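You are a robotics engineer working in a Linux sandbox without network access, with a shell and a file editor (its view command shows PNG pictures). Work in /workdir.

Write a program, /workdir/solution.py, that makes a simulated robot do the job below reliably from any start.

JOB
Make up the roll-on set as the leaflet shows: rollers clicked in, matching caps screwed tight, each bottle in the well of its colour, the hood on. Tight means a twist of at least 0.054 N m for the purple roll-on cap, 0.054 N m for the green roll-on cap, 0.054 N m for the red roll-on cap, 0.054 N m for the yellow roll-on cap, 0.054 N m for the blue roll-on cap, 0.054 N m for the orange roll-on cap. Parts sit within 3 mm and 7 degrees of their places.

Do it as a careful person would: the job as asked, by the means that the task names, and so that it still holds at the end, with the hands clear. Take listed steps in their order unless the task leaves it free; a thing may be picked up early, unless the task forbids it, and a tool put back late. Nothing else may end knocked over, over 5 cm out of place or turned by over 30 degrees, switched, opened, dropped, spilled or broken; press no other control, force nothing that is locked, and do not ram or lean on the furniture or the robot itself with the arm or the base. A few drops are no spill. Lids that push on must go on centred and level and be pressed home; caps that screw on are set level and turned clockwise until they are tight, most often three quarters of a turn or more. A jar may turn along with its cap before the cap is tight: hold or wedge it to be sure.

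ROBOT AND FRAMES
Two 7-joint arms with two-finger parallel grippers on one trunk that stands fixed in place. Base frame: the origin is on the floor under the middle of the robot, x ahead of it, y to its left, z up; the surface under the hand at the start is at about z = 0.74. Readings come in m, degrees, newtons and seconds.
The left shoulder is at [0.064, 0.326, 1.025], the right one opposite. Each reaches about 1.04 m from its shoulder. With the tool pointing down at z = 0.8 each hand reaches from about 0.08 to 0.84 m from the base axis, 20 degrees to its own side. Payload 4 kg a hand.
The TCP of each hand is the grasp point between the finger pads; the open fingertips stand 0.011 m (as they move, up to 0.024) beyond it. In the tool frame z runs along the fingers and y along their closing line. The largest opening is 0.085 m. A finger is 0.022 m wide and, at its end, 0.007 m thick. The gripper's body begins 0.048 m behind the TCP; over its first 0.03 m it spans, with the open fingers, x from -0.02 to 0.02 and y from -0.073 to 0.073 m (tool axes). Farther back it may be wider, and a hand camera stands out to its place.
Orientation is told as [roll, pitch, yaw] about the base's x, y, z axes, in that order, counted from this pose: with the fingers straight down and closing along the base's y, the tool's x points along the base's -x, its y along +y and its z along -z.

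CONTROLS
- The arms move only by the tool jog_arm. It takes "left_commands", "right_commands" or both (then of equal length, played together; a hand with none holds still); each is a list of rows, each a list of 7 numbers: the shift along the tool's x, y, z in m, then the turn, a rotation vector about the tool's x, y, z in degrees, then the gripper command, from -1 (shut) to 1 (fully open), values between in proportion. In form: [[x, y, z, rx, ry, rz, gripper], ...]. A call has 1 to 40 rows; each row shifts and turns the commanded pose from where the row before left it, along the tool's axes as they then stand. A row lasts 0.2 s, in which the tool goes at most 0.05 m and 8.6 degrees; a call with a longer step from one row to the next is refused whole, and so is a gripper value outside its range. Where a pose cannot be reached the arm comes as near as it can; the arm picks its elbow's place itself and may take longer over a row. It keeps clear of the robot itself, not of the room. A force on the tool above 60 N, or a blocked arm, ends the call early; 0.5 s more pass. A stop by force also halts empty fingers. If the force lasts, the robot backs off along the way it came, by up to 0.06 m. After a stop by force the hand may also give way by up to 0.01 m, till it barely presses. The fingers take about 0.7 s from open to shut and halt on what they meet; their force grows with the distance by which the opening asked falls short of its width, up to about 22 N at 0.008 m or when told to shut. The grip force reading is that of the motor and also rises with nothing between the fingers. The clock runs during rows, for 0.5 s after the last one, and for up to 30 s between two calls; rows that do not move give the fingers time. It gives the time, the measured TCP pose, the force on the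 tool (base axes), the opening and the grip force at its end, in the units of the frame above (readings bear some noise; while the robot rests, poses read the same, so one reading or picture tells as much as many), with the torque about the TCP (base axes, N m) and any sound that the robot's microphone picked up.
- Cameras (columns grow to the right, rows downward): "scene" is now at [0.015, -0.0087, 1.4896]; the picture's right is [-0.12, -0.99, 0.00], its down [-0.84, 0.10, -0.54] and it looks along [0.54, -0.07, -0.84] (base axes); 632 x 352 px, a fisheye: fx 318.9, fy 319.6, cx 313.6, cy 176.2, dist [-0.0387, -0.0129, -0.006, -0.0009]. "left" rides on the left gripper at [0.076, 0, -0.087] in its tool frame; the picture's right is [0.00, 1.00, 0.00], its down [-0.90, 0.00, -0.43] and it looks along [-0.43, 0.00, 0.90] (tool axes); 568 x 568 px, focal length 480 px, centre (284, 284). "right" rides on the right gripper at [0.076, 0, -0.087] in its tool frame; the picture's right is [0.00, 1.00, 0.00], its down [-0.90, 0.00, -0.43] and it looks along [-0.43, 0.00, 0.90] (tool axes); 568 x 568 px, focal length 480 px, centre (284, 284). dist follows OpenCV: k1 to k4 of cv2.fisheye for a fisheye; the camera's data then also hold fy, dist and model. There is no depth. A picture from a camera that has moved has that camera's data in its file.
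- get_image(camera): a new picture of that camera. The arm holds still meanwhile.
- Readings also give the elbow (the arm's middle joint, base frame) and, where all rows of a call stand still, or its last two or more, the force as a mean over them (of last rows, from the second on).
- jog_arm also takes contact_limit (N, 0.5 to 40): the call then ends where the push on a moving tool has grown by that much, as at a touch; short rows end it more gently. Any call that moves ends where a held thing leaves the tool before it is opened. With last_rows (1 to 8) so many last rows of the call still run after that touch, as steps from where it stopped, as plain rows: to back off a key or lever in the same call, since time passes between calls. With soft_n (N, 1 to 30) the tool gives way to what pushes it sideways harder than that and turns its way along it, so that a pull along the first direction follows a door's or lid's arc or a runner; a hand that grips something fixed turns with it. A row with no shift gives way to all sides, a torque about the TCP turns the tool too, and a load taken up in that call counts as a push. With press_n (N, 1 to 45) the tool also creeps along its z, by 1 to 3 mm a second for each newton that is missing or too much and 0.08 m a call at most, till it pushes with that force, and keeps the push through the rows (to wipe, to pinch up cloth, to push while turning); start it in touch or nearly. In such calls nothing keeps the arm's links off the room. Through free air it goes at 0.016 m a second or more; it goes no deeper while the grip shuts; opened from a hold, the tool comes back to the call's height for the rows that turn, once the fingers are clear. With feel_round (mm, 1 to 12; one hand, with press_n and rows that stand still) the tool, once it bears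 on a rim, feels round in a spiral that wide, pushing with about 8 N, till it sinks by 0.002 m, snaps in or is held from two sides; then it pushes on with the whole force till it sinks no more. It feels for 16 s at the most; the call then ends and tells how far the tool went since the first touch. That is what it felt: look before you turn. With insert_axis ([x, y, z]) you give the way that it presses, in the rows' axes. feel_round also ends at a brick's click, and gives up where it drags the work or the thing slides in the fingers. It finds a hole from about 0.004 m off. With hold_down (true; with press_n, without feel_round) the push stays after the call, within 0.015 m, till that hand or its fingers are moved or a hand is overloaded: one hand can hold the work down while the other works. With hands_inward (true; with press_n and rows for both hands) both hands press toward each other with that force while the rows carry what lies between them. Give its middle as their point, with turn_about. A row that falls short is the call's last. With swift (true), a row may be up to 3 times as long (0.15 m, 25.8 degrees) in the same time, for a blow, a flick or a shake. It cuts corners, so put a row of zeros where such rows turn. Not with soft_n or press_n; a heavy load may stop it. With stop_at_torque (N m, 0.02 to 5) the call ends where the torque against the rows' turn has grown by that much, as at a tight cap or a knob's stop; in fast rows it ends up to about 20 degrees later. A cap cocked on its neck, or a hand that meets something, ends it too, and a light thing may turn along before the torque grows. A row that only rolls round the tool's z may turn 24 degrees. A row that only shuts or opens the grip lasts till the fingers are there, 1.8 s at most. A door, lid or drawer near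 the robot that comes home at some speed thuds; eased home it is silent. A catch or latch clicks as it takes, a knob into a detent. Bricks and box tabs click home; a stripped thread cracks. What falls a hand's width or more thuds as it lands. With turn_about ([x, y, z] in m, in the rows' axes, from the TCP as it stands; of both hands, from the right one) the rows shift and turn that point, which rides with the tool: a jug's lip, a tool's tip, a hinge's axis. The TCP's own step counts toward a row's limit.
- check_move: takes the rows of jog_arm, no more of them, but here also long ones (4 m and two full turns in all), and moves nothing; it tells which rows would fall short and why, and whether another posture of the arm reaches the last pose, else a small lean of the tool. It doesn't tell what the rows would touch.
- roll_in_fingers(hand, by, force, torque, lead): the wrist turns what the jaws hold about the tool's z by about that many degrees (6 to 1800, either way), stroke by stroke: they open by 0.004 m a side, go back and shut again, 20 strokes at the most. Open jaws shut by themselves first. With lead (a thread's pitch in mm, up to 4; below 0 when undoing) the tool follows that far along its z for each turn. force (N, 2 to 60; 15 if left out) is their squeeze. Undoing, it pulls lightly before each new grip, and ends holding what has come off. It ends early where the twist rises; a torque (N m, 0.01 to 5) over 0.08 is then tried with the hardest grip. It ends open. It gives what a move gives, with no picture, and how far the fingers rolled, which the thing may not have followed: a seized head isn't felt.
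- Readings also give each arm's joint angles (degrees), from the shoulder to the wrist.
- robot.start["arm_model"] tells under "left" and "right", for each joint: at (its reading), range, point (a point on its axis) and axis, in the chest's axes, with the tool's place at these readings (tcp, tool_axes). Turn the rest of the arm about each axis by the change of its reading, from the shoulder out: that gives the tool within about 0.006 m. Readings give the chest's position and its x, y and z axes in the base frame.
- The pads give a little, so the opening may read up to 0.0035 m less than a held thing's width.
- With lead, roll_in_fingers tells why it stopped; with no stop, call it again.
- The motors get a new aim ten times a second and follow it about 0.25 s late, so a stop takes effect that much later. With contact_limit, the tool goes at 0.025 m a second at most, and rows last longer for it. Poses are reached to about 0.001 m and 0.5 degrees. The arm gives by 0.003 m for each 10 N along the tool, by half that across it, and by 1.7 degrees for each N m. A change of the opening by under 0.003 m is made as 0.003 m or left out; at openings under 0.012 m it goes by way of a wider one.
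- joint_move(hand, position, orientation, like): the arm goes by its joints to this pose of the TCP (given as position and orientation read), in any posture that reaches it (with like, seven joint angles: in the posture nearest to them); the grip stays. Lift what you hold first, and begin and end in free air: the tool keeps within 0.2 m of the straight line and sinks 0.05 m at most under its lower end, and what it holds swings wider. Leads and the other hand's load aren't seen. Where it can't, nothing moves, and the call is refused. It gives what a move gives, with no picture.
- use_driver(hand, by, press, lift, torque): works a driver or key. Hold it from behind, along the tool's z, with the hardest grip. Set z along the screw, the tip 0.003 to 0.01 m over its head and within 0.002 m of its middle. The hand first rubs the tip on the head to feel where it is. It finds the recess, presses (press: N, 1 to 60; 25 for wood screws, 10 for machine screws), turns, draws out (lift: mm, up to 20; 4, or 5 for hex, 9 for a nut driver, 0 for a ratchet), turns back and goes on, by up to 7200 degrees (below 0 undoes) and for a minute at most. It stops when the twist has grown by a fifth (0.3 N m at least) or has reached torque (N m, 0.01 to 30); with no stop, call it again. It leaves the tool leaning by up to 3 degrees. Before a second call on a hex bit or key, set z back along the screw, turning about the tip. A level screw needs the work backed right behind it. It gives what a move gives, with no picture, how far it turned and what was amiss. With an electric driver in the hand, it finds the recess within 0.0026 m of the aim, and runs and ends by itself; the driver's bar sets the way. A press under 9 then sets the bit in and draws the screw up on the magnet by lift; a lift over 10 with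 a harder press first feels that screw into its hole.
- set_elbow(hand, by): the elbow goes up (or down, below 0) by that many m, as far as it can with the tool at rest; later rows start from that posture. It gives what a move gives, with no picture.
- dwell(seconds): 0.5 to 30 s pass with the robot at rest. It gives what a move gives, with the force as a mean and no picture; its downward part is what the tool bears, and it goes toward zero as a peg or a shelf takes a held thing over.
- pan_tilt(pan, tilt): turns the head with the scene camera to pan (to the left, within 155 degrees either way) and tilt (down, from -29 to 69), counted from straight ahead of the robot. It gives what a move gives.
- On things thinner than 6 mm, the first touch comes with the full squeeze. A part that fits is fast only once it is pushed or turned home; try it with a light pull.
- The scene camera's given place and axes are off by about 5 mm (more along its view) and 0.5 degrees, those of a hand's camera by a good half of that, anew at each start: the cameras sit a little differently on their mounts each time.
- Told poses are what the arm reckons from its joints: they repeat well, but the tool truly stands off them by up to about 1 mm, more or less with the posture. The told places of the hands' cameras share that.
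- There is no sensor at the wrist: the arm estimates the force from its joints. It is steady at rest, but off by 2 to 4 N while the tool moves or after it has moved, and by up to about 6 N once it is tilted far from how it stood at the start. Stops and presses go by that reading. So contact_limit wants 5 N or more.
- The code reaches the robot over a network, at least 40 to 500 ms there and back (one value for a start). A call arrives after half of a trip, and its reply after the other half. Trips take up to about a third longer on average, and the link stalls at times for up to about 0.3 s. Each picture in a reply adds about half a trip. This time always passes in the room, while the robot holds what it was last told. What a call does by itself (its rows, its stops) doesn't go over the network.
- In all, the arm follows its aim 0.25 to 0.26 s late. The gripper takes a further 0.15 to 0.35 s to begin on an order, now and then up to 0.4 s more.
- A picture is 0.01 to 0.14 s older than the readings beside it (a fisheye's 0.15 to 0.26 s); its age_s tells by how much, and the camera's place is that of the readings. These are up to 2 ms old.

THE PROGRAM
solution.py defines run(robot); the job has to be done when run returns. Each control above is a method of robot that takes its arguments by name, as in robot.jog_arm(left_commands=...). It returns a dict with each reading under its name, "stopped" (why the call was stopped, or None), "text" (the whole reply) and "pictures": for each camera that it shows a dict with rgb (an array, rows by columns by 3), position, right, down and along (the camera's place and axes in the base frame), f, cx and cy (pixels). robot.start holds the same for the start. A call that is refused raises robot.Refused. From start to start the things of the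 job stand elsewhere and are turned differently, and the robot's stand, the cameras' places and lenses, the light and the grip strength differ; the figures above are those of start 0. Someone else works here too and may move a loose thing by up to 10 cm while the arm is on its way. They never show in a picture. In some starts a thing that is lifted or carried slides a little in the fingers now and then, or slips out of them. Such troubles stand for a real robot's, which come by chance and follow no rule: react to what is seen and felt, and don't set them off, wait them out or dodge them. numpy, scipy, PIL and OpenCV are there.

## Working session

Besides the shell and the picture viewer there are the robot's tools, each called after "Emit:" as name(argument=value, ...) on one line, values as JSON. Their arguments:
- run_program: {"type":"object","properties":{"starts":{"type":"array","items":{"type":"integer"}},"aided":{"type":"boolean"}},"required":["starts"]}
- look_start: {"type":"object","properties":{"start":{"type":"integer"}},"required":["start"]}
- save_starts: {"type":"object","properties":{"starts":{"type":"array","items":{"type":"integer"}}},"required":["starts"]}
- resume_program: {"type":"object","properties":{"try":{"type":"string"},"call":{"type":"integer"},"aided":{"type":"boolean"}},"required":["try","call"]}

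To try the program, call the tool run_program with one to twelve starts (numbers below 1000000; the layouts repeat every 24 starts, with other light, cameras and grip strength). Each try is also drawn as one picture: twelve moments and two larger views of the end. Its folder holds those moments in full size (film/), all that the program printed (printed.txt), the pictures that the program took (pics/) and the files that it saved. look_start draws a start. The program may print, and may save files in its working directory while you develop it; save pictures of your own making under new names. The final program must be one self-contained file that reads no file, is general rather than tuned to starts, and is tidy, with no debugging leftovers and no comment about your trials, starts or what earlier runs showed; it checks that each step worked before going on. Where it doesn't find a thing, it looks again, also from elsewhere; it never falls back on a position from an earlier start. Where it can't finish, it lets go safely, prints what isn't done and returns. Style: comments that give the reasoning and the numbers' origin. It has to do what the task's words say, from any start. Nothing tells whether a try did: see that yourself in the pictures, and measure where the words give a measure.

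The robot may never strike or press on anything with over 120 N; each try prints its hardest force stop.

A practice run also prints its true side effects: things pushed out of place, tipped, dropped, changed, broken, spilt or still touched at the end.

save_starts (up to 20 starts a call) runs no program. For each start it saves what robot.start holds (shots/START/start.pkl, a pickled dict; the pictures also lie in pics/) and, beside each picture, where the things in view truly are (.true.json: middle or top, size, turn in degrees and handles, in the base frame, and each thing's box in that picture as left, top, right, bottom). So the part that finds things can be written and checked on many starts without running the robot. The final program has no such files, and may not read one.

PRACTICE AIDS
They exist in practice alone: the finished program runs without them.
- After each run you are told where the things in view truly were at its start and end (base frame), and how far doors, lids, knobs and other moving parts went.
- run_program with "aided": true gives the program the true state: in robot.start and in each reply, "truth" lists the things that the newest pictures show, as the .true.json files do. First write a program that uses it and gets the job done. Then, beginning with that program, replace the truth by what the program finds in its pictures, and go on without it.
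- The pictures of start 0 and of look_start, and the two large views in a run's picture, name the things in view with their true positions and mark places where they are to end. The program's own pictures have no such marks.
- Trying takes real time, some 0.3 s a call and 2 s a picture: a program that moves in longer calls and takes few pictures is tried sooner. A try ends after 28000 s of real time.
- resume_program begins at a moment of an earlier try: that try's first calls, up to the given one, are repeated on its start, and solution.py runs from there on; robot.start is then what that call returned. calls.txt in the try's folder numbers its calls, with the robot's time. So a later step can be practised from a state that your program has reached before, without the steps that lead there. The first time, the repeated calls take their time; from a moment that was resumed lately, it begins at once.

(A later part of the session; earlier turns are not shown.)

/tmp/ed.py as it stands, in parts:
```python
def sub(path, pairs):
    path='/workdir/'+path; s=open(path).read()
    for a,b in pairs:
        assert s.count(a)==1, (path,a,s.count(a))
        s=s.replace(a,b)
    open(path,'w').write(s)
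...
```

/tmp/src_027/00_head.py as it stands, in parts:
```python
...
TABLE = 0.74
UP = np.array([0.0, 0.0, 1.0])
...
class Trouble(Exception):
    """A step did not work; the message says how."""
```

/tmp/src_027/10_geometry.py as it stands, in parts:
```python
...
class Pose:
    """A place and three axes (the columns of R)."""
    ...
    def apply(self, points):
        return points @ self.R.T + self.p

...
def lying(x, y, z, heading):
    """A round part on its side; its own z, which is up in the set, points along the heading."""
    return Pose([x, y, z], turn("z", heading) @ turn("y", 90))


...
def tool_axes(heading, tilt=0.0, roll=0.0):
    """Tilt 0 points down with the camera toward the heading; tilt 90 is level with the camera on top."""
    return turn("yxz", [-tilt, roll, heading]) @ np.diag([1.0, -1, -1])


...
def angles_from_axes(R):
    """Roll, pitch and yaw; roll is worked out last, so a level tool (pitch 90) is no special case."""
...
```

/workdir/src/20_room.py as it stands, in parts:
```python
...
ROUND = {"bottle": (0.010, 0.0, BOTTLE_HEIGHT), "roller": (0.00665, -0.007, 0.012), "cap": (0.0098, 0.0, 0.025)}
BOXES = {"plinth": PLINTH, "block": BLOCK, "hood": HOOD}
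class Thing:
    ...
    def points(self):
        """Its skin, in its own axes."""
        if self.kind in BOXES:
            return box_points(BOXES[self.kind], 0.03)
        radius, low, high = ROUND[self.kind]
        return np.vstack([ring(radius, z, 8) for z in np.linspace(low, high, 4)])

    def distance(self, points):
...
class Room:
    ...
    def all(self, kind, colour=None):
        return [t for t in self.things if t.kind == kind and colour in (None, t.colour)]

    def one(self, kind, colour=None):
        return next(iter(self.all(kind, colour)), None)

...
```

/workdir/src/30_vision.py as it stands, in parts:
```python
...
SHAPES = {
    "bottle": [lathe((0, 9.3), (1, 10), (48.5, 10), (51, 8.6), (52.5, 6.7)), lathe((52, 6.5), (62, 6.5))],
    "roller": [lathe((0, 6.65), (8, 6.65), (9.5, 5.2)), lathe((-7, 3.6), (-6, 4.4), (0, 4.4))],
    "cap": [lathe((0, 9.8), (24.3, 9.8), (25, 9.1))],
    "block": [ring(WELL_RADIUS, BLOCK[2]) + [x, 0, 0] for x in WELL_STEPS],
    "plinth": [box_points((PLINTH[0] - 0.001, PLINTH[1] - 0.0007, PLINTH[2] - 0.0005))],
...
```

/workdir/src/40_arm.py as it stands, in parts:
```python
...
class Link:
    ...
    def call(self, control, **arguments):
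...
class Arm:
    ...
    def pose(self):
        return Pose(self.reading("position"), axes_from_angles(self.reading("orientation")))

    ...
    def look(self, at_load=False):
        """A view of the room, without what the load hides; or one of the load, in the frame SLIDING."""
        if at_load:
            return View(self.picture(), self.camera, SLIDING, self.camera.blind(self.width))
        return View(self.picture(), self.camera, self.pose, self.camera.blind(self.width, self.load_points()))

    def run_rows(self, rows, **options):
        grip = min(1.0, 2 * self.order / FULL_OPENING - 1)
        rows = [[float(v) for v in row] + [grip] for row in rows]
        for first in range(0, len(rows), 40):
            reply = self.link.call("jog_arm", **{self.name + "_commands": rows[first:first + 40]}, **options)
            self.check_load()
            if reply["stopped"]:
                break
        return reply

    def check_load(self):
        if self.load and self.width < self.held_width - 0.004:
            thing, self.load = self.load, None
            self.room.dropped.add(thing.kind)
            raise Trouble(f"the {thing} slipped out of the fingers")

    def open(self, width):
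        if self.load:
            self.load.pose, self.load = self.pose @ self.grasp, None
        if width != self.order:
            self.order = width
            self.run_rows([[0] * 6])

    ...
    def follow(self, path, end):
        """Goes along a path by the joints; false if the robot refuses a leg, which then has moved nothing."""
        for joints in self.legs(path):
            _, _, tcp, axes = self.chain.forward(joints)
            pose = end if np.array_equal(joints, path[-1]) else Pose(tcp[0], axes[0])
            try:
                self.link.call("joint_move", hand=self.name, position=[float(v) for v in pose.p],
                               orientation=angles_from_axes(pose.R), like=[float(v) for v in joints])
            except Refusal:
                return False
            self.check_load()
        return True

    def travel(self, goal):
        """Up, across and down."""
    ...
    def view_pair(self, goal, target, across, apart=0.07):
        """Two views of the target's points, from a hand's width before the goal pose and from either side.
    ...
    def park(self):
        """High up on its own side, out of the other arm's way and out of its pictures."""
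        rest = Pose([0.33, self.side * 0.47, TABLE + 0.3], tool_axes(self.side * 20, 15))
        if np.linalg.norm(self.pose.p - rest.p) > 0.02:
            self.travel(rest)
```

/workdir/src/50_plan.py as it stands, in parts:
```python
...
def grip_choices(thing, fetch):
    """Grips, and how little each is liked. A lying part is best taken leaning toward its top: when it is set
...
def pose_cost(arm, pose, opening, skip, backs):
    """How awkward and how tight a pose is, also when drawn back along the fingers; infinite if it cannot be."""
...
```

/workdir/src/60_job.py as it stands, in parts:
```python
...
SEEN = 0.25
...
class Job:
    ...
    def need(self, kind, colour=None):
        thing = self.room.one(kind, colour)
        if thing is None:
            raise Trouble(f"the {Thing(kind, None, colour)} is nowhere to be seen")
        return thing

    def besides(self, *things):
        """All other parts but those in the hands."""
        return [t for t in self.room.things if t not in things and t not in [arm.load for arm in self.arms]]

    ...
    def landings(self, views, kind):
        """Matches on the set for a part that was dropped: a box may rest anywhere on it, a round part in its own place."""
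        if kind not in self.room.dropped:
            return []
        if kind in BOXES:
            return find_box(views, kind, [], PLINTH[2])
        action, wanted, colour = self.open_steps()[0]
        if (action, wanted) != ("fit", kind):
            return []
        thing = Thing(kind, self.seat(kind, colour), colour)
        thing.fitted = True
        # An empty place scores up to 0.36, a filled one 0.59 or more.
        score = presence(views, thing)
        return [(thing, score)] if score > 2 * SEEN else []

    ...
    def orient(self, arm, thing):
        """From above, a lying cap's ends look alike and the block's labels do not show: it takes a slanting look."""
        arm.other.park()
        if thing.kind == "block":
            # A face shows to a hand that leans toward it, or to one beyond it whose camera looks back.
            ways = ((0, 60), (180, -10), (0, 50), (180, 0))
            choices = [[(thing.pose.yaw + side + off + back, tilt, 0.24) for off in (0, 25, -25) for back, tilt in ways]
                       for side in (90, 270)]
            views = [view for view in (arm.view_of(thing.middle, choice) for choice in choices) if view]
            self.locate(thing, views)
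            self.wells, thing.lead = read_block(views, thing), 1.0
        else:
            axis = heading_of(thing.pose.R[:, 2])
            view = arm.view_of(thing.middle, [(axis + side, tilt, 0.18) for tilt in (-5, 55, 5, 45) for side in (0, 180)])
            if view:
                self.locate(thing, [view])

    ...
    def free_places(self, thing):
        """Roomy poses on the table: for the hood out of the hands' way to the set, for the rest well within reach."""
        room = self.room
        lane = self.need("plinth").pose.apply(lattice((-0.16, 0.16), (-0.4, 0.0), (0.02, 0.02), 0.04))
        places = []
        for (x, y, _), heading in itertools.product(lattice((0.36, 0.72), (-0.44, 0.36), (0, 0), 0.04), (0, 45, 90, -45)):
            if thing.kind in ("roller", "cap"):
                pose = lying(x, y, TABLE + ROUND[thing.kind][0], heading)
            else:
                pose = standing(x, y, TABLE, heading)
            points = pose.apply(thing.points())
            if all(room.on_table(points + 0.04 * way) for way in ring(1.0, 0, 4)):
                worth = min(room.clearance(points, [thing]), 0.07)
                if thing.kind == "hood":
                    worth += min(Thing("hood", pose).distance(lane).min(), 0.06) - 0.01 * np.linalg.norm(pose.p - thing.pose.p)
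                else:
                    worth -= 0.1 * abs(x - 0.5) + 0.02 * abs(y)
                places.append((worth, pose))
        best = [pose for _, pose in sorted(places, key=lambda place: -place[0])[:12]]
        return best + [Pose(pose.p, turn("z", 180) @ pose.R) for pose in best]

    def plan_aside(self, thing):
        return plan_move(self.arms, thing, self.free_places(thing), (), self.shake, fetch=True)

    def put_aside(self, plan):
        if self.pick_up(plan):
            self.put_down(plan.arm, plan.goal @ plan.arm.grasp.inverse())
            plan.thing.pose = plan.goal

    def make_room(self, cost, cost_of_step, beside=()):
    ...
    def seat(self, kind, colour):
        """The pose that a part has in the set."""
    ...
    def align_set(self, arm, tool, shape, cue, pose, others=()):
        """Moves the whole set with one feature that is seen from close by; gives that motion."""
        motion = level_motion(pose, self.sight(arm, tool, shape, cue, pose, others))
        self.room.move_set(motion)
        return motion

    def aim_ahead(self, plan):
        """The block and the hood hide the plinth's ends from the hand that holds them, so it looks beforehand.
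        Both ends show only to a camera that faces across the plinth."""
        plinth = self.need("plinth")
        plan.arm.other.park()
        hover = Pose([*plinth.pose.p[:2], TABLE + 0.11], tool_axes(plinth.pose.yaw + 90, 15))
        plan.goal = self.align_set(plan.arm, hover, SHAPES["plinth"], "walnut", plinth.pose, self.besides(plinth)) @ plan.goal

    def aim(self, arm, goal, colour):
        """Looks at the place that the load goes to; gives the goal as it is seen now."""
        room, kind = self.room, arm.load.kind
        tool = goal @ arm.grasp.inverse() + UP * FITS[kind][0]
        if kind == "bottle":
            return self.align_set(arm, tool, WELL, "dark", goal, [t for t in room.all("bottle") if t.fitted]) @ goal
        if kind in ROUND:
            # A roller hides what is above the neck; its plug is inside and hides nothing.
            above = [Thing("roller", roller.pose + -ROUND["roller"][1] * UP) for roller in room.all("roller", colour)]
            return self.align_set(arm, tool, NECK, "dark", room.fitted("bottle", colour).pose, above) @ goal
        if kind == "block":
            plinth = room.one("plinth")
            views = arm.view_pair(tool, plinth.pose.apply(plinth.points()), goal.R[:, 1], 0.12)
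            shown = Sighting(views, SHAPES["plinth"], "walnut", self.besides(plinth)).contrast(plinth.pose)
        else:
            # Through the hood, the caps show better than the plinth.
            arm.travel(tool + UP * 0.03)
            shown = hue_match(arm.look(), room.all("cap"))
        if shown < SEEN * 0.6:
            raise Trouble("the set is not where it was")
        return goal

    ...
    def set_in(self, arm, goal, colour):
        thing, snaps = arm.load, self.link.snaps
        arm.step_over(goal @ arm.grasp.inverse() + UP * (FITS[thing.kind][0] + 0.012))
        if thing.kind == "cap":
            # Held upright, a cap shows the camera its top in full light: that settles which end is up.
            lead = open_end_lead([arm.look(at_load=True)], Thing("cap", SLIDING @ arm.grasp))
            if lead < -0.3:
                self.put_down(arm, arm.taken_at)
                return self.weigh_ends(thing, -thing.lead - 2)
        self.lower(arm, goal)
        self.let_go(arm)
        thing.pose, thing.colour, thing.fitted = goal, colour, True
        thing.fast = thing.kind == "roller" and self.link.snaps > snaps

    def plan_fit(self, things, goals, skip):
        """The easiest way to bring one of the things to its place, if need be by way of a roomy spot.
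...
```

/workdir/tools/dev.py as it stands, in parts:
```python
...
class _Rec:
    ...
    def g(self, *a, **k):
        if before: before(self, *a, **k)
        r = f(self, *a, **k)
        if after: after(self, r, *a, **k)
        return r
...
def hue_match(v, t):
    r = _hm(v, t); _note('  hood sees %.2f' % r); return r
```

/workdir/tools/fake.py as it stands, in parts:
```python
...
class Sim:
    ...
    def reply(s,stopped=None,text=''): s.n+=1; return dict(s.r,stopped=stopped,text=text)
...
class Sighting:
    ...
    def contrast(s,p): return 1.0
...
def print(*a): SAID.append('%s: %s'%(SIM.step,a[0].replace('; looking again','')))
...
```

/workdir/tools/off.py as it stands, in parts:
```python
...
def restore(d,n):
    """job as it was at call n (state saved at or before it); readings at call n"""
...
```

View /tmp/m.png

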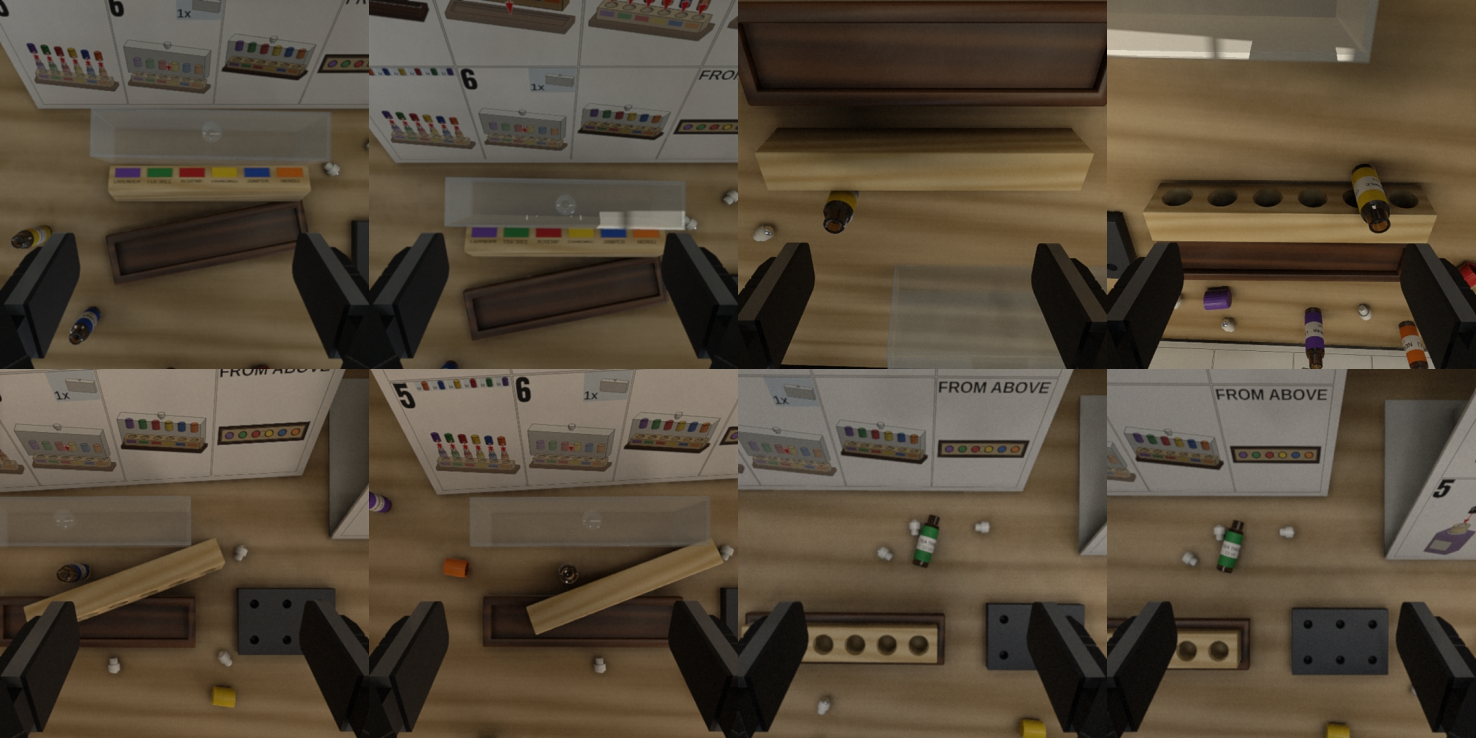

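```bash
cd /workdir; cat > /tmp/p1.py <<'EOF'
exec(open('/workdir/tools/off.py').read())
for d,n,kind,col in (('029_start31',468,'bottle','green'),('029_start28',1594,'cap','green')):
    job=restore(d,n); t=job.room.one(kind,col); print(t,t.pose.p,t.pose.R[:,2],t.lead)
    print([(str(o),np.round(o.middle-t.middle,3),round(float(o.distance(t.pose.apply(t.points())).min()),4)) for o in job.room.things if o is not t and np.linalg.norm(o.middle-t.middle)<0.1])
    for fetch in (False,True):
        G=[(g,dl) for g,dl in grip_choices(t,fetch)]; ok=[(g,dl) for g,dl in G if g.pose() is not None]
        C=[(pose_cost(a,g.pose(),g.opening,[t],(0,0.025,0.06))+dl,a.name,g.turned,g.tilt,g.roll) for g,dl in ok for a in job.arms]; C=sorted(c for c in C if c[0]<1e9)
        print(fetch,len(G),len(ok),sorted({g.tilt for g,_ in ok}),len(C),[(round(c[0],1),)+c[1:] for c in C[:6]],sorted({c[3] for c in C}))
    print('aside',job.plan_aside(t).cost)
    for o in list(job.room.things):
        if o is not t and not o.fitted and np.linalg.norm(o.middle-t.middle)<0.1:
            a=job.plan_aside(o).cost; job.room.things.remove(o); print(' without',o,'its aside',a,'then',job.plan_aside(t).cost, job.plan_fit([t],[job.seat(kind,col)],[]).cost); job.room.things.append(o)
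EOF
OMP_NUM_THREADS=1 python /tmp/p1.py
```

```text
green bottle [ 0.7087 -0.0773  0.75  ] [ 0.9588 -0.2841  0.    ] 0.0
[('roller', array([ 0.017, -0.066, -0.003]), 0.0387), ('roller', array([-0.015,  0.051, -0.003]), 0.0243), ('roller', array([ 0.016,  0.015, -0.003]), 0.0022)]
False 110 80 [-40, -30, -20, -12, -10, -7, -3, 0, 3, 7, 10, 12, 20, 30, 40] 0 [] []
True 308 308 [-40, -30, -20, -12, -10, -7, -3, 0, 3, 7, 10, 12, 20, 30, 40, 50, 60] 97 [(np.float64(4.3), 'right', 90, 10, 0), (np.float64(4.3), 'right', 270, -10, 0), (np.float64(5.0), 'right', 90, 20, 0), (np.float64(5.0), 'right', 270, -20, 0), (np.float64(6.0), 'right', 270, 0, 0), (np.float64(6.2), 'right', 90, 0, 0)] [-40, -30, -20, -10, 0, 10, 20, 30, 40, 50, 60]
aside inf
 without roller its aside 0.12766339232022794 then inf inf
 without roller its aside 1.1779523597755872 then inf inf
 without roller its aside inf then inf inf
green cap [0.4603 0.1999 0.765 ] [ 0. -0. -1.] 0.0
[]
False 168 168 [0, 10, 20, 30, 40, 50, 60] 95 [(np.float64(0.0), 'left', 120, 0, 0), (np.float64(0.0), 'left', 300, 0, 0), (np.float64(0.0), 'left', 315, 0, 0), (np.float64(0.0), 'left', 330, 0, 0), (np.float64(0.0), 'right', 120, 0, 0), (np.float64(0.0), 'right', 135, 0, 0)] [0, 10, 20, 30, 40, 50, 60]
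True 168 168 [0, 10, 20, 30, 40, 50, 60] 95 [(np.float64(0.0), 'left', 120, 0, 0), (np.float64(0.0), 'left', 300, 0, 0), (np.float64(0.0), 'left', 315, 0, 0), (np.float64(0.0), 'left', 330, 0, 0), (np.float64(0.0), 'right', 120, 0, 0), (np.float64(0.0), 'right', 135, 0, 0)] [0, 10, 20, 30, 40, 50, 60]
aside inf
```

```bash
cd /workdir; python - <<'EOF'
exec(open('/tmp/ed.py').read())
sub('src/60_job.py',[('''            if thing.kind in ("roller", "cap"):
                pose = lying(x, y, TABLE + ROUND[thing.kind][0], heading)
''','''            if thing.kind in ("roller", "cap") or thing.lies:
                # The fingertips reach round a standing part by more than its radius, so it is let go 5 mm up.
                pose = lying(x, y, TABLE + ROUND[thing.kind][0] + 0.005 * (not thing.lies), heading)
'''),
('''            plan.thing.pose = plan.goal
''','''            plan.thing.pose = plan.goal + UP * (TABLE - plan.goal.apply(plan.thing.points())[:, 2].min())
'''),
('''    def aim_ahead(self, plan):
        """The block and the hood hide the plinth's ends from the hand that holds them, so it looks beforehand.
        Both ends show only to a camera that faces across the plinth."""
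        plinth = self.need("plinth")
        plan.arm.other.park()
        hover = Pose([*plinth.pose.p[:2], TABLE + 0.11], tool_axes(plinth.pose.yaw + 90, 15))
        plan.goal = self.align_set(plan.arm, hover, SHAPES["plinth"], "walnut", plinth.pose, self.besides(plinth)) @ plan.goal
''','''    def align_plinth(self, arm):
        """Measures the plinth with an empty hand. Both its ends show only to a camera that faces across it."""
        plinth = self.need("plinth")
        arm.other.park()
        hover = Pose([*plinth.pose.p[:2], TABLE + 0.11], tool_axes(plinth.pose.yaw + 90, 15))
        return self.align_set(arm, hover, SHAPES["plinth"], "walnut", plinth.pose, self.besides(plinth))
'''),
('''        if kind == "block":
            plinth = room.one("plinth")
            views = arm.view_pair(tool, plinth.pose.apply(plinth.points()), goal.R[:, 1], 0.12)
            shown = Sighting(views, SHAPES["plinth"], "walnut", self.besides(plinth)).contrast(plinth.pose)
        else:
            # Through the hood, the caps show better than the plinth.
            arm.travel(tool + UP * 0.03)
            shown = hue_match(arm.look(), room.all("cap"))
        if shown < SEEN * 0.6:
            raise Trouble("the set is not where it was")
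''','''        arm.travel(tool + UP * 0.03)
        if kind == "hood" and hue_match(arm.look(), room.all("cap")) < SEEN * 0.6:
            raise Trouble("the set is not where it was")
'''),
('''        thing.pose, thing.colour, thing.fitted = goal, colour, True
''','''        if thing.kind == "block":
            # The block hid the plinth on the way down.
            goal = self.align_plinth(arm) @ goal
        thing.pose, thing.colour, thing.fitted = goal, colour, True
'''),
('''        if kind in BOXES:
            self.aim_ahead(plan)
''','''        if kind in BOXES:
            # A box hides the plinth's ends from the hand that holds it, so the hand looks beforehand.
            plan.goal = self.align_plinth(plan.arm) @ plan.goal
''')])
sub('src/40_arm.py',[('''            self.check_load()
            if reply["stopped"]:
''','''            self.check_load(reply)
            if reply["stopped"]:
'''),
('''    def check_load(self):
        if self.load and self.width < self.held_width - 0.004:
''','''    def check_load(self, reply):
        if self.load and (self.width < self.held_width - 0.004 or "left the tool" in (reply["stopped"] or "")):
'''),
('''                self.link.call("joint_move", hand=self.name, position=[float(v) for v in pose.p],
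                               orientation=angles_from_axes(pose.R), like=[float(v) for v in joints])
            except Refusal:
                return False
            self.check_load()
''','''                reply = self.link.call("joint_move", hand=self.name, position=[float(v) for v in pose.p],
                                       orientation=angles_from_axes(pose.R), like=[float(v) for v in joints])
            except Refusal:
                return False
            self.check_load(reply)
''')])
EOF
sed -i 's/    for o in list(job.room.things):/    p=job.plan_aside(t); print(p.grip and (p.grip.turned,p.grip.tilt,p.goal.p,p.goal.R[:,2],job.plan_fit([t],[job.seat(kind,col)],[]).cost))\n    for o in []:/' /tmp/p1.py; OMP_NUM_THREADS=1 python /tmp/p1.py | cut -c1-200; grep -h "left the tool" runs/*/notes.txt | cut -c1-150
```

```text
green bottle [ 0.7087 -0.0773  0.75  ] [ 0.9588 -0.2841  0.    ] 0.0
[('roller', array([ 0.017, -0.066, -0.003]), 0.0387), ('roller', array([-0.015,  0.051, -0.003]), 0.0243), ('roller', array([ 0.016,  0.015, -0.003]), 0.0022)]
False 110 80 [-40, -30, -20, -12, -10, -7, -3, 0, 3, 7, 10, 12, 20, 30, 40] 0 [] []
True 308 308 [-40, -30, -20, -12, -10, -7, -3, 0, 3, 7, 10, 12, 20, 30, 40, 50, 60] 97 [(np.float64(4.3), 'right', 90, 10, 0), (np.float64(4.3), 'right', 270, -10, 0), (np.float64(5.0), 'right', 90, 2
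aside 4.254843859586838
(90, 10, array([ 0.44, -0.04,  0.75]), array([1., 0., 0.]), np.float64(9.125616029186368))
green cap [0.4603 0.1999 0.765 ] [ 0. -0. -1.] 0.0
[]
False 168 168 [0, 10, 20, 30, 40, 50, 60] 95 [(np.float64(0.0), 'left', 120, 0, 0), (np.float64(0.0), 'left', 300, 0, 0), (np.float64(0.0), 'left', 315, 0, 0), (np.float64(0.0), 'left', 330, 0, 0), (n
True 168 168 [0, 10, 20, 30, 40, 50, 60] 95 [(np.float64(0.0), 'left', 120, 0, 0), (np.float64(0.0), 'left', 300, 0, 0), (np.float64(0.0), 'left', 315, 0, 0), (np.float64(0.0), 'left', 330, 0, 0), (np
aside inf
None
     [802 jog_arm] stopped in row 2 (right hand): the held thing left the tool; the commanded pose is now the  z=0.8444 F=[-0.2, 0.1, 0.8] 
     [951 jog_arm] stopped in row 5 (left hand): the held thing left the tool; the commanded pose is now the   z=0.8892 F=[-1.8, -0.4, 1.1] 
     [109 jog_arm] stopped in row 4 (right hand): the held thing left the tool; the commanded pose is now the  z=0.8754 F=[2.6, 0.6, -1.0] 
     [1288 joint_move] stopped (right hand): the held thing left the tool; the commanded pose is now the measured ['heard: thud'] z=0.8559 F=[1.4, 2.1
```

```bash
cd /workdir; ls; wc -l src/*.py; cat tools/mk.sh; ls runs | tail -20
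```

```text
__pycache__
pics
runs
shots
solution.py
src
start0
tools
    44 src/00_head.py
   213 src/10_geometry.py
   115 src/20_room.py
   590 src/30_vision.py
   317 src/40_arm.py
   154 src/50_plan.py
   587 src/60_job.py
  2020 total
#!/bin/bash
cd /workdir; cat src/*.py tools/dev.py > solution.py; python -m py_compile solution.py && echo built; date
026_start15
026_start16
027_start1
027_start15
027_start17
027_start18
027_start19
027_start20
028_start17
028_start21
028_start22
028_start23
028_start26
028_start29
029_start27
029_start28
029_start31
029_start33
029_start34
029_start35
```

```bash
cd /workdir; cat src/00_head.py src/10_geometry.py src/20_room.py
```

```text
"""Makes up the roll-on set in the leaflet's order: block, bottles, rollers, caps, hood.

Lengths are in m and angles in degrees. The sizes of the kit's parts were measured in
pictures and between the fingers; their places are always found with the hand cameras.
"""
import collections
import functools
import itertools
import math

import cv2
import numpy as np
from scipy import ndimage
from scipy.spatial import cKDTree
from scipy.spatial.transform import Rotation

TABLE = 0.74
UP = np.array([0.0, 0.0, 1.0])
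FULL_OPENING = 0.085

# Length, width and height of the kit's three boxes. The hood's height is without its knob.
PLINTH = (0.236, 0.060, 0.014)
BLOCK = (0.216, 0.038, 0.030)
HOOD = (0.224, 0.046, 0.090)
RECESS_DEPTH = 0.007
KNOB_RADIUS, KNOB_HEIGHT = 0.009, 0.018
WELL_STEPS = (np.arange(6) - 2.5) * 0.035
WELL_RADIUS, WELL_DEPTH = 0.0115, 0.020

# Heights in the made-up set.
BLOCK_SEAT = TABLE + PLINTH[2] - RECESS_DEPTH
BLOCK_TOP = BLOCK_SEAT + BLOCK[2]
BOTTLE_SEAT = BLOCK_TOP - WELL_DEPTH
BOTTLE_HEIGHT = 0.062
NECK_TOP = BOTTLE_SEAT + BOTTLE_HEIGHT
HOOD_SEAT = TABLE + PLINTH[2]

COLOURS = ("purple", "green", "red", "yellow", "blue", "orange")


class Trouble(Exception):
    """A step did not work; the message says how."""


# ---------------------------------------------------------------- geometry

def turn(axis, degrees):
    return Rotation.from_euler(axis, degrees, degrees=True).as_matrix()


def wrap(degrees):
    return (degrees + 180) % 360 - 180


def level_way(heading):
    return np.array([math.cos(math.radians(heading)), math.sin(math.radians(heading)), 0.0])


def heading_of(vector):
    return math.degrees(math.atan2(vector[1], vector[0]))


class Pose:
    """A place and three axes (the columns of R)."""

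    def __init__(self, p, R=np.eye(3)):
        self.p = np.array(p, float)
        self.R = R

    def __matmul__(self, other):
        return Pose(self.p + self.R @ other.p, self.R @ other.R)

    def __add__(self, shift):
        return Pose(self.p + shift, self.R)

    def inverse(self):
        return Pose(-self.R.T @ self.p, self.R.T)

    def apply(self, points):
        return points @ self.R.T + self.p

    @property
    def yaw(self):
        return heading_of(self.R[:, 0])


def standing(x, y, z, yaw=0.0):
    return Pose([x, y, z], turn("z", yaw))


def lying(x, y, z, heading):
    """A round part on its side; its own z, which is up in the set, points along the heading."""
    return Pose([x, y, z], turn("z", heading) @ turn("y", 90))


def level_motion(before, after):
    """The shift and turn on the table that take one pose to another."""
    R = turn("z", heading_of((after.R @ before.R.T)[:, 0]))
    return Pose((after.p - R @ before.p) * [1, 1, 0], R)


def tool_axes(heading, tilt=0.0, roll=0.0):
    """Tilt 0 points down with the camera toward the heading; tilt 90 is level with the camera on top."""
    return turn("yxz", [-tilt, roll, heading]) @ np.diag([1.0, -1, -1])


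# The robot counts its angles from this pose of the tool.
TOOL_ZERO = np.diag([-1.0, 1, -1])
# A frame for the tool in which its closing line is upright: what slides between the pads moves level in it.
SLIDING = Pose([0, 0, 0], turn("x", 90))


def axes_from_angles(angles):
    return turn("xyz", angles) @ TOOL_ZERO


def angles_from_axes(R):
    """Roll, pitch and yaw; roll is worked out last, so a level tool (pitch 90) is no special case."""
    M = R @ TOOL_ZERO
    yaw = heading_of(M[:, 0])
    pitch = math.degrees(math.atan2(-M[2, 0], math.hypot(M[0, 0], M[1, 0])))
    rest = (turn("z", yaw) @ turn("y", pitch)).T @ M
    return [math.degrees(math.atan2(rest[2, 1], rest[1, 1])), pitch, yaw]


def ring(radius, height=0.0, count=32):
    a = np.linspace(0, 2 * np.pi, count, endpoint=False)
    return np.c_[radius * np.cos(a), radius * np.sin(a), np.full(count, height)]


def lathe(*profile):
    """Points on a round solid, from (height, radius) pairs in mm."""
    return np.vstack([ring(r / 1000, h / 1000) for h, r in profile])


def lattice(xs, ys, zs, pitch):
    """Points that fill a box, its corners included."""
    ticks = [np.linspace(a, b, int(math.ceil(abs(b - a) / pitch)) + 1) for a, b in (xs, ys, zs)]
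    return np.array(list(itertools.product(*ticks)))


def box_points(size, pitch=1.0):
    return lattice((-size[0] / 2, size[0] / 2), (-size[1] / 2, size[1] / 2), (0, size[2]), pitch)


class Chain:
    """An arm as shoulder, elbow and wrist. That is within a centimetre of the real one:
    enough to choose postures and to check paths."""

    def __init__(self, start, name):
        model = start["arm_model"][name]
        point, axis, tcp = np.array(model["point"]), np.array(model["axis"]), np.array(model["tcp"])
        self.shoulder = np.array(start["chest position"]) + [point[0, 0], point[0, 1], point[1, 2]]
        links = np.array([UP, point[3] - point[1], point[5] - point[3], tcp - point[5]])
        self.upper, self.fore, self.hand = np.linalg.norm(links[1:], axis=1)
        self.sign = np.ones(7)
        self.sign[::2] = np.sign((links * axis[::2]).sum(1))
        self.limit = np.array(model["range"])[:, 1]
        # 3 mm short of straight leaves the elbow bent by 10 degrees.
        self.reach = self.upper + self.fore - 0.003

    def forward(self, joints):
        """Elbows, wrists, TCPs and tool axes for rows of joint angles."""
        a = np.atleast_2d(joints) * self.sign
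        first = turn("ZY", a[:, :2])
        second = first @ turn("ZY", a[:, 2:4])
        third = second @ turn("ZYZ", a[:, 4:])
        elbow = self.shoulder + self.upper * first[:, :, 2]
        wrist = elbow + self.fore * second[:, :, 2]
        return elbow, wrist, wrist + self.hand * third[:, :, 2], third * [-1, -1, 1]

    def stretch(self, pose):
        return np.linalg.norm(pose.p - self.hand * pose.R[:, 2] - self.shoulder)

    def postures(self, pose):
        """All joint angles within range that give the pose, with the elbow above the arm's line and off the trunk."""
        span = self.stretch(pose)
        if not 0.27 < span < self.reach:
            return np.zeros((0, 7))
        wrist = pose.p - self.hand * pose.R[:, 2]
        line = (wrist - self.shoulder) / span
        rise = UP - line * line[2]
        rise /= np.linalg.norm(rise)
        foot = (self.upper ** 2 - self.fore ** 2 + span ** 2) / (2 * span)
        swivel = np.radians(np.arange(-60, 61, 2.0))[:, None]
        elbow = self.shoulder + foot * line + math.sqrt(self.upper ** 2 - foot ** 2) * (
            np.cos(swivel) * rise + np.sin(swivel) * np.cross(line, rise))
        upper, fore = (elbow - self.shoulder) / self.upper, (wrist - elbow) / self.fore
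        hinge = np.cross(upper, fore)
        hinge /= np.linalg.norm(hinge, axis=1)[:, None]
        a1 = np.arctan2(upper[:, 1], upper[:, 0])
        across = np.c_[-np.sin(a1), np.cos(a1), 0 * a1]
        a3 = np.arctan2((np.cross(across, hinge) * upper).sum(1), (across * hinge).sum(1))
        arm = np.c_[a1, np.arccos(upper[:, 2]), a3, np.arccos((upper * fore).sum(1))]
        M = np.stack([np.cross(hinge, fore), hinge, fore], 1) @ (pose.R * [-1, -1, 1])
        hand = np.c_[np.arctan2(M[:, 1, 2], M[:, 0, 2]), np.arccos(np.clip(M[:, 2, 2], -1, 1)),
                     np.arctan2(M[:, 2, 1], -M[:, 2, 0])]
        flipped = hand * [1, -1, 1] + [np.pi, 0, np.pi]
        joints = wrap(np.degrees(np.r_[np.c_[arm, hand], np.c_[arm, flipped]]) * self.sign)
        clear = np.tile(self.off_trunk(elbow, wrist, pose.p) > 0.015, 2)
        return joints[clear & (abs(joints) < self.limit - 4).all(1)]

    @staticmethod
    def off_trunk(elbow, wrist, tcp):
        """How far the forearm and the hand keep outside a column that takes in the trunk and the head."""
        limbs = np.array(np.broadcast_arrays(elbow, (elbow + wrist) / 2, wrist, (wrist + tcp) / 2, tcp))
        return np.hypot(limbs[..., 0] + 0.07, limbs[..., 1]).min(0) - 0.135

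    def strain(self, joints):
        """How awkward postures are: elbow swung out, forearm twisted, joints near their ends."""
        near_end = np.maximum(0, 18 - (self.limit - abs(joints)))
        return ((joints[..., 2] / 50) ** 2 + (joints[..., 4] / 80) ** 2 + (near_end ** 2).sum(-1) / 50
                + np.maximum(0, 25 - joints[..., 3]) ** 2 / 100)

    def posture(self, pose, near=None):
        """The easiest posture for the pose, or the one nearest to given angles; None if there is none."""
        joints = self.postures(pose)
        if not len(joints):
            return None
        cost = self.strain(joints) if near is None else ((joints - near) ** 2).sum(1)
        return joints[cost.argmin()]

    def within_reach(self, pose):
        """The pose, leaned toward the shoulder about the TCP as far as the reach asks for."""
        axis = np.cross(pose.R[:, 2], pose.p - self.shoulder)
        axis /= np.linalg.norm(axis)
        for lean in range(60):
            leaned = Pose(pose.p, Rotation.from_rotvec(axis * lean, degrees=True).as_matrix() @ pose.R)
            if self.stretch(leaned) < self.reach - 0.002:
                break
        return leaned


def tip_length(opening):
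    """How far the fingertips stand beyond the TCP: they swing on 57 mm links."""
    return 0.0103 + math.sqrt(0.0571 ** 2 - (opening / 2 - 0.0049) ** 2) - 0.043


def finger_boxes(opening):
    """(x, y, z) ranges, in tool axes, of the tip, root and links of both fingers."""
    tip, half = tip_length(opening), opening / 2
    boxes = [((-0.011, 0.011), (half, half + 0.008), (tip - 0.018, tip)),
             ((-0.0125, 0.0125), (half, half + 0.014), (tip - 0.04, tip - 0.018)),
             ((-0.019, 0.019), (half, half + 0.032), (tip - 0.065, tip - 0.04)),
             ((-0.02, 0.02), (0.0, max(0.064, half + 0.032)), (-0.09, -0.05))]
    return boxes + [(x, (-y[1], -y[0]), z) for x, y, z in boxes]


@functools.lru_cache(64)
def hand_points(opening):
    """The hand from fingertips to wrist joint, with the camera's housing."""
    fingers = [lattice(*box, 0.008 if box[2][1] > -0.005 else 0.016) for box in finger_boxes(opening)]
    body = [ring(0.04 if z > -0.14 else 0.047, z, 12) for z in np.arange(-0.085, -0.35, -0.03)]
    camera = lattice((0.045, 0.095), (-0.047, 0.047), (-0.12, -0.075), 0.025)
    return np.vstack(fingers + body + [camera])


# ---------------------------------------------------------------- what stands on the table

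# Round parts: radius, and the ends along their own z. A bottle's origin is its bottom,
# a roller's the shoulder that seats on the neck, a cap's its open end.
ROUND = {"bottle": (0.010, 0.0, BOTTLE_HEIGHT), "roller": (0.00665, -0.007, 0.012), "cap": (0.0098, 0.0, 0.025)}
BOXES = {"plinth": PLINTH, "block": BLOCK, "hood": HOOD}


class Thing:
    """A part of the set. A box has its origin in the middle of its bottom and x along its length."""

    def __init__(self, kind, pose, colour=None):
        self.kind, self.pose, self.colour = kind, pose, colour
        # How surely it is known which way round the part lies.
        self.lead = 0.0
        # Fitted: in its place in the set. Fast: clicked in or screwed tight.
        self.fitted = self.fast = False
        # For a cap: how far it is screwed down, and whether it has jammed on the way.
        self.sunk, self.cocked = 0.0, False

    def __str__(self):
        return f"{self.colour} {self.kind}" if self.colour else self.kind

    @property
    def middle(self):
        low, high = ROUND[self.kind][1:] if self.kind in ROUND else (0, BOXES[self.kind][2])
        return self.pose.p + self.pose.R[:, 2] * (low + high) / 2

    @property
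    def lies(self):
        return abs(self.pose.R[2, 2]) < 0.5

    @property
    def raised(self):
        """Whether it is a loose box that rests on something; the lowest step of the set is 7 mm high."""
        return self.kind in BOXES and not self.fitted and self.pose.p[2] > TABLE + 0.004

    def points(self):
        """Its skin, in its own axes."""
        if self.kind in BOXES:
            return box_points(BOXES[self.kind], 0.03)
        radius, low, high = ROUND[self.kind]
        return np.vstack([ring(radius, z, 8) for z in np.linspace(low, high, 4)])

    def distance(self, points):
        own = self.pose.inverse().apply(points)
        if self.kind in ROUND:
            radius, low, high = ROUND[self.kind]
            out = np.c_[np.hypot(own[:, 0], own[:, 1]) - radius, np.maximum(low - own[:, 2], own[:, 2] - high)]
        else:
            half = np.array(BOXES[self.kind]) / 2
            out = abs(own - half * UP) - half
        gap = np.linalg.norm(np.maximum(out, 0), axis=1) + np.minimum(out.max(1), 0)
        if self.kind == "hood":
            knob = np.linalg.norm(own - UP * (HOOD[2] + KNOB_HEIGHT / 2), axis=1) - KNOB_HEIGHT * 0.8
            gap = np.minimum(gap, knob)
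        return gap


# The part of the table that is searched and mapped: x range, y range.
AREA = ((0.22, 0.96), (-0.66, 0.54))
VOXEL, LEEWAY = 0.005, 0.002


class Room:
    """The set's parts, and the distance to everything else: leaflets, holders, other kits."""

    def __init__(self):
        self.things = []
        self.foreign = None
        self.table = None
        # The kinds of part of which one has slipped out of the fingers, and may have landed on the set.
        self.dropped = set()
        # The map errs on the safe side by up to a voxel; so much of that is given up.
        self.leeway = LEEWAY

    def all(self, kind, colour=None):
        return [t for t in self.things if t.kind == kind and colour in (None, t.colour)]

    def one(self, kind, colour=None):
        return next(iter(self.all(kind, colour)), None)

    def fitted(self, kind, colour=None):
        return next((t for t in self.all(kind, colour) if t.fitted), None)

    def move_set(self, motion):
        for thing in self.things:
            if thing.fitted:
                thing.pose = motion @ thing.pose

    def on_table(self, points):
        cells = (points[:, :2] - [AREA[0][0], AREA[1][0]]) / VOXEL
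        return ndimage.map_coordinates(self.table.astype(np.uint8), cells.T, order=0).all()

    def set_heights(self, heights):
        """Takes a map of the foreign things' heights over the table, one cell a voxel."""
        filled = heights[:, :, None] > (np.arange(80) + 0.5) * VOXEL
        self.foreign = ndimage.distance_transform_edt(~filled).astype(np.float32) * VOXEL - VOXEL / 2

    def clearance(self, points, skip=()):
        """The least distance from the points to anything but the table top and the things skipped."""
        least = 0.2
        if self.foreign is not None:
            cells = (points - [AREA[0][0], AREA[1][0], TABLE + VOXEL / 2]) / VOXEL
            least = min(least, ndimage.map_coordinates(self.foreign, cells.T, order=1, mode="nearest").min() + self.leeway)
        low = points[points[:, 2] < TABLE + 0.2]
        if len(low):
            corners = low.min(0), low.max(0)
            for thing in self.things:
                away = np.linalg.norm(thing.middle - np.clip(thing.middle, *corners))
                if thing not in skip and away - (0.04 if thing.kind in ROUND else 0.13) < least:
                    least = min(least, thing.distance(low).min())
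        return least
```

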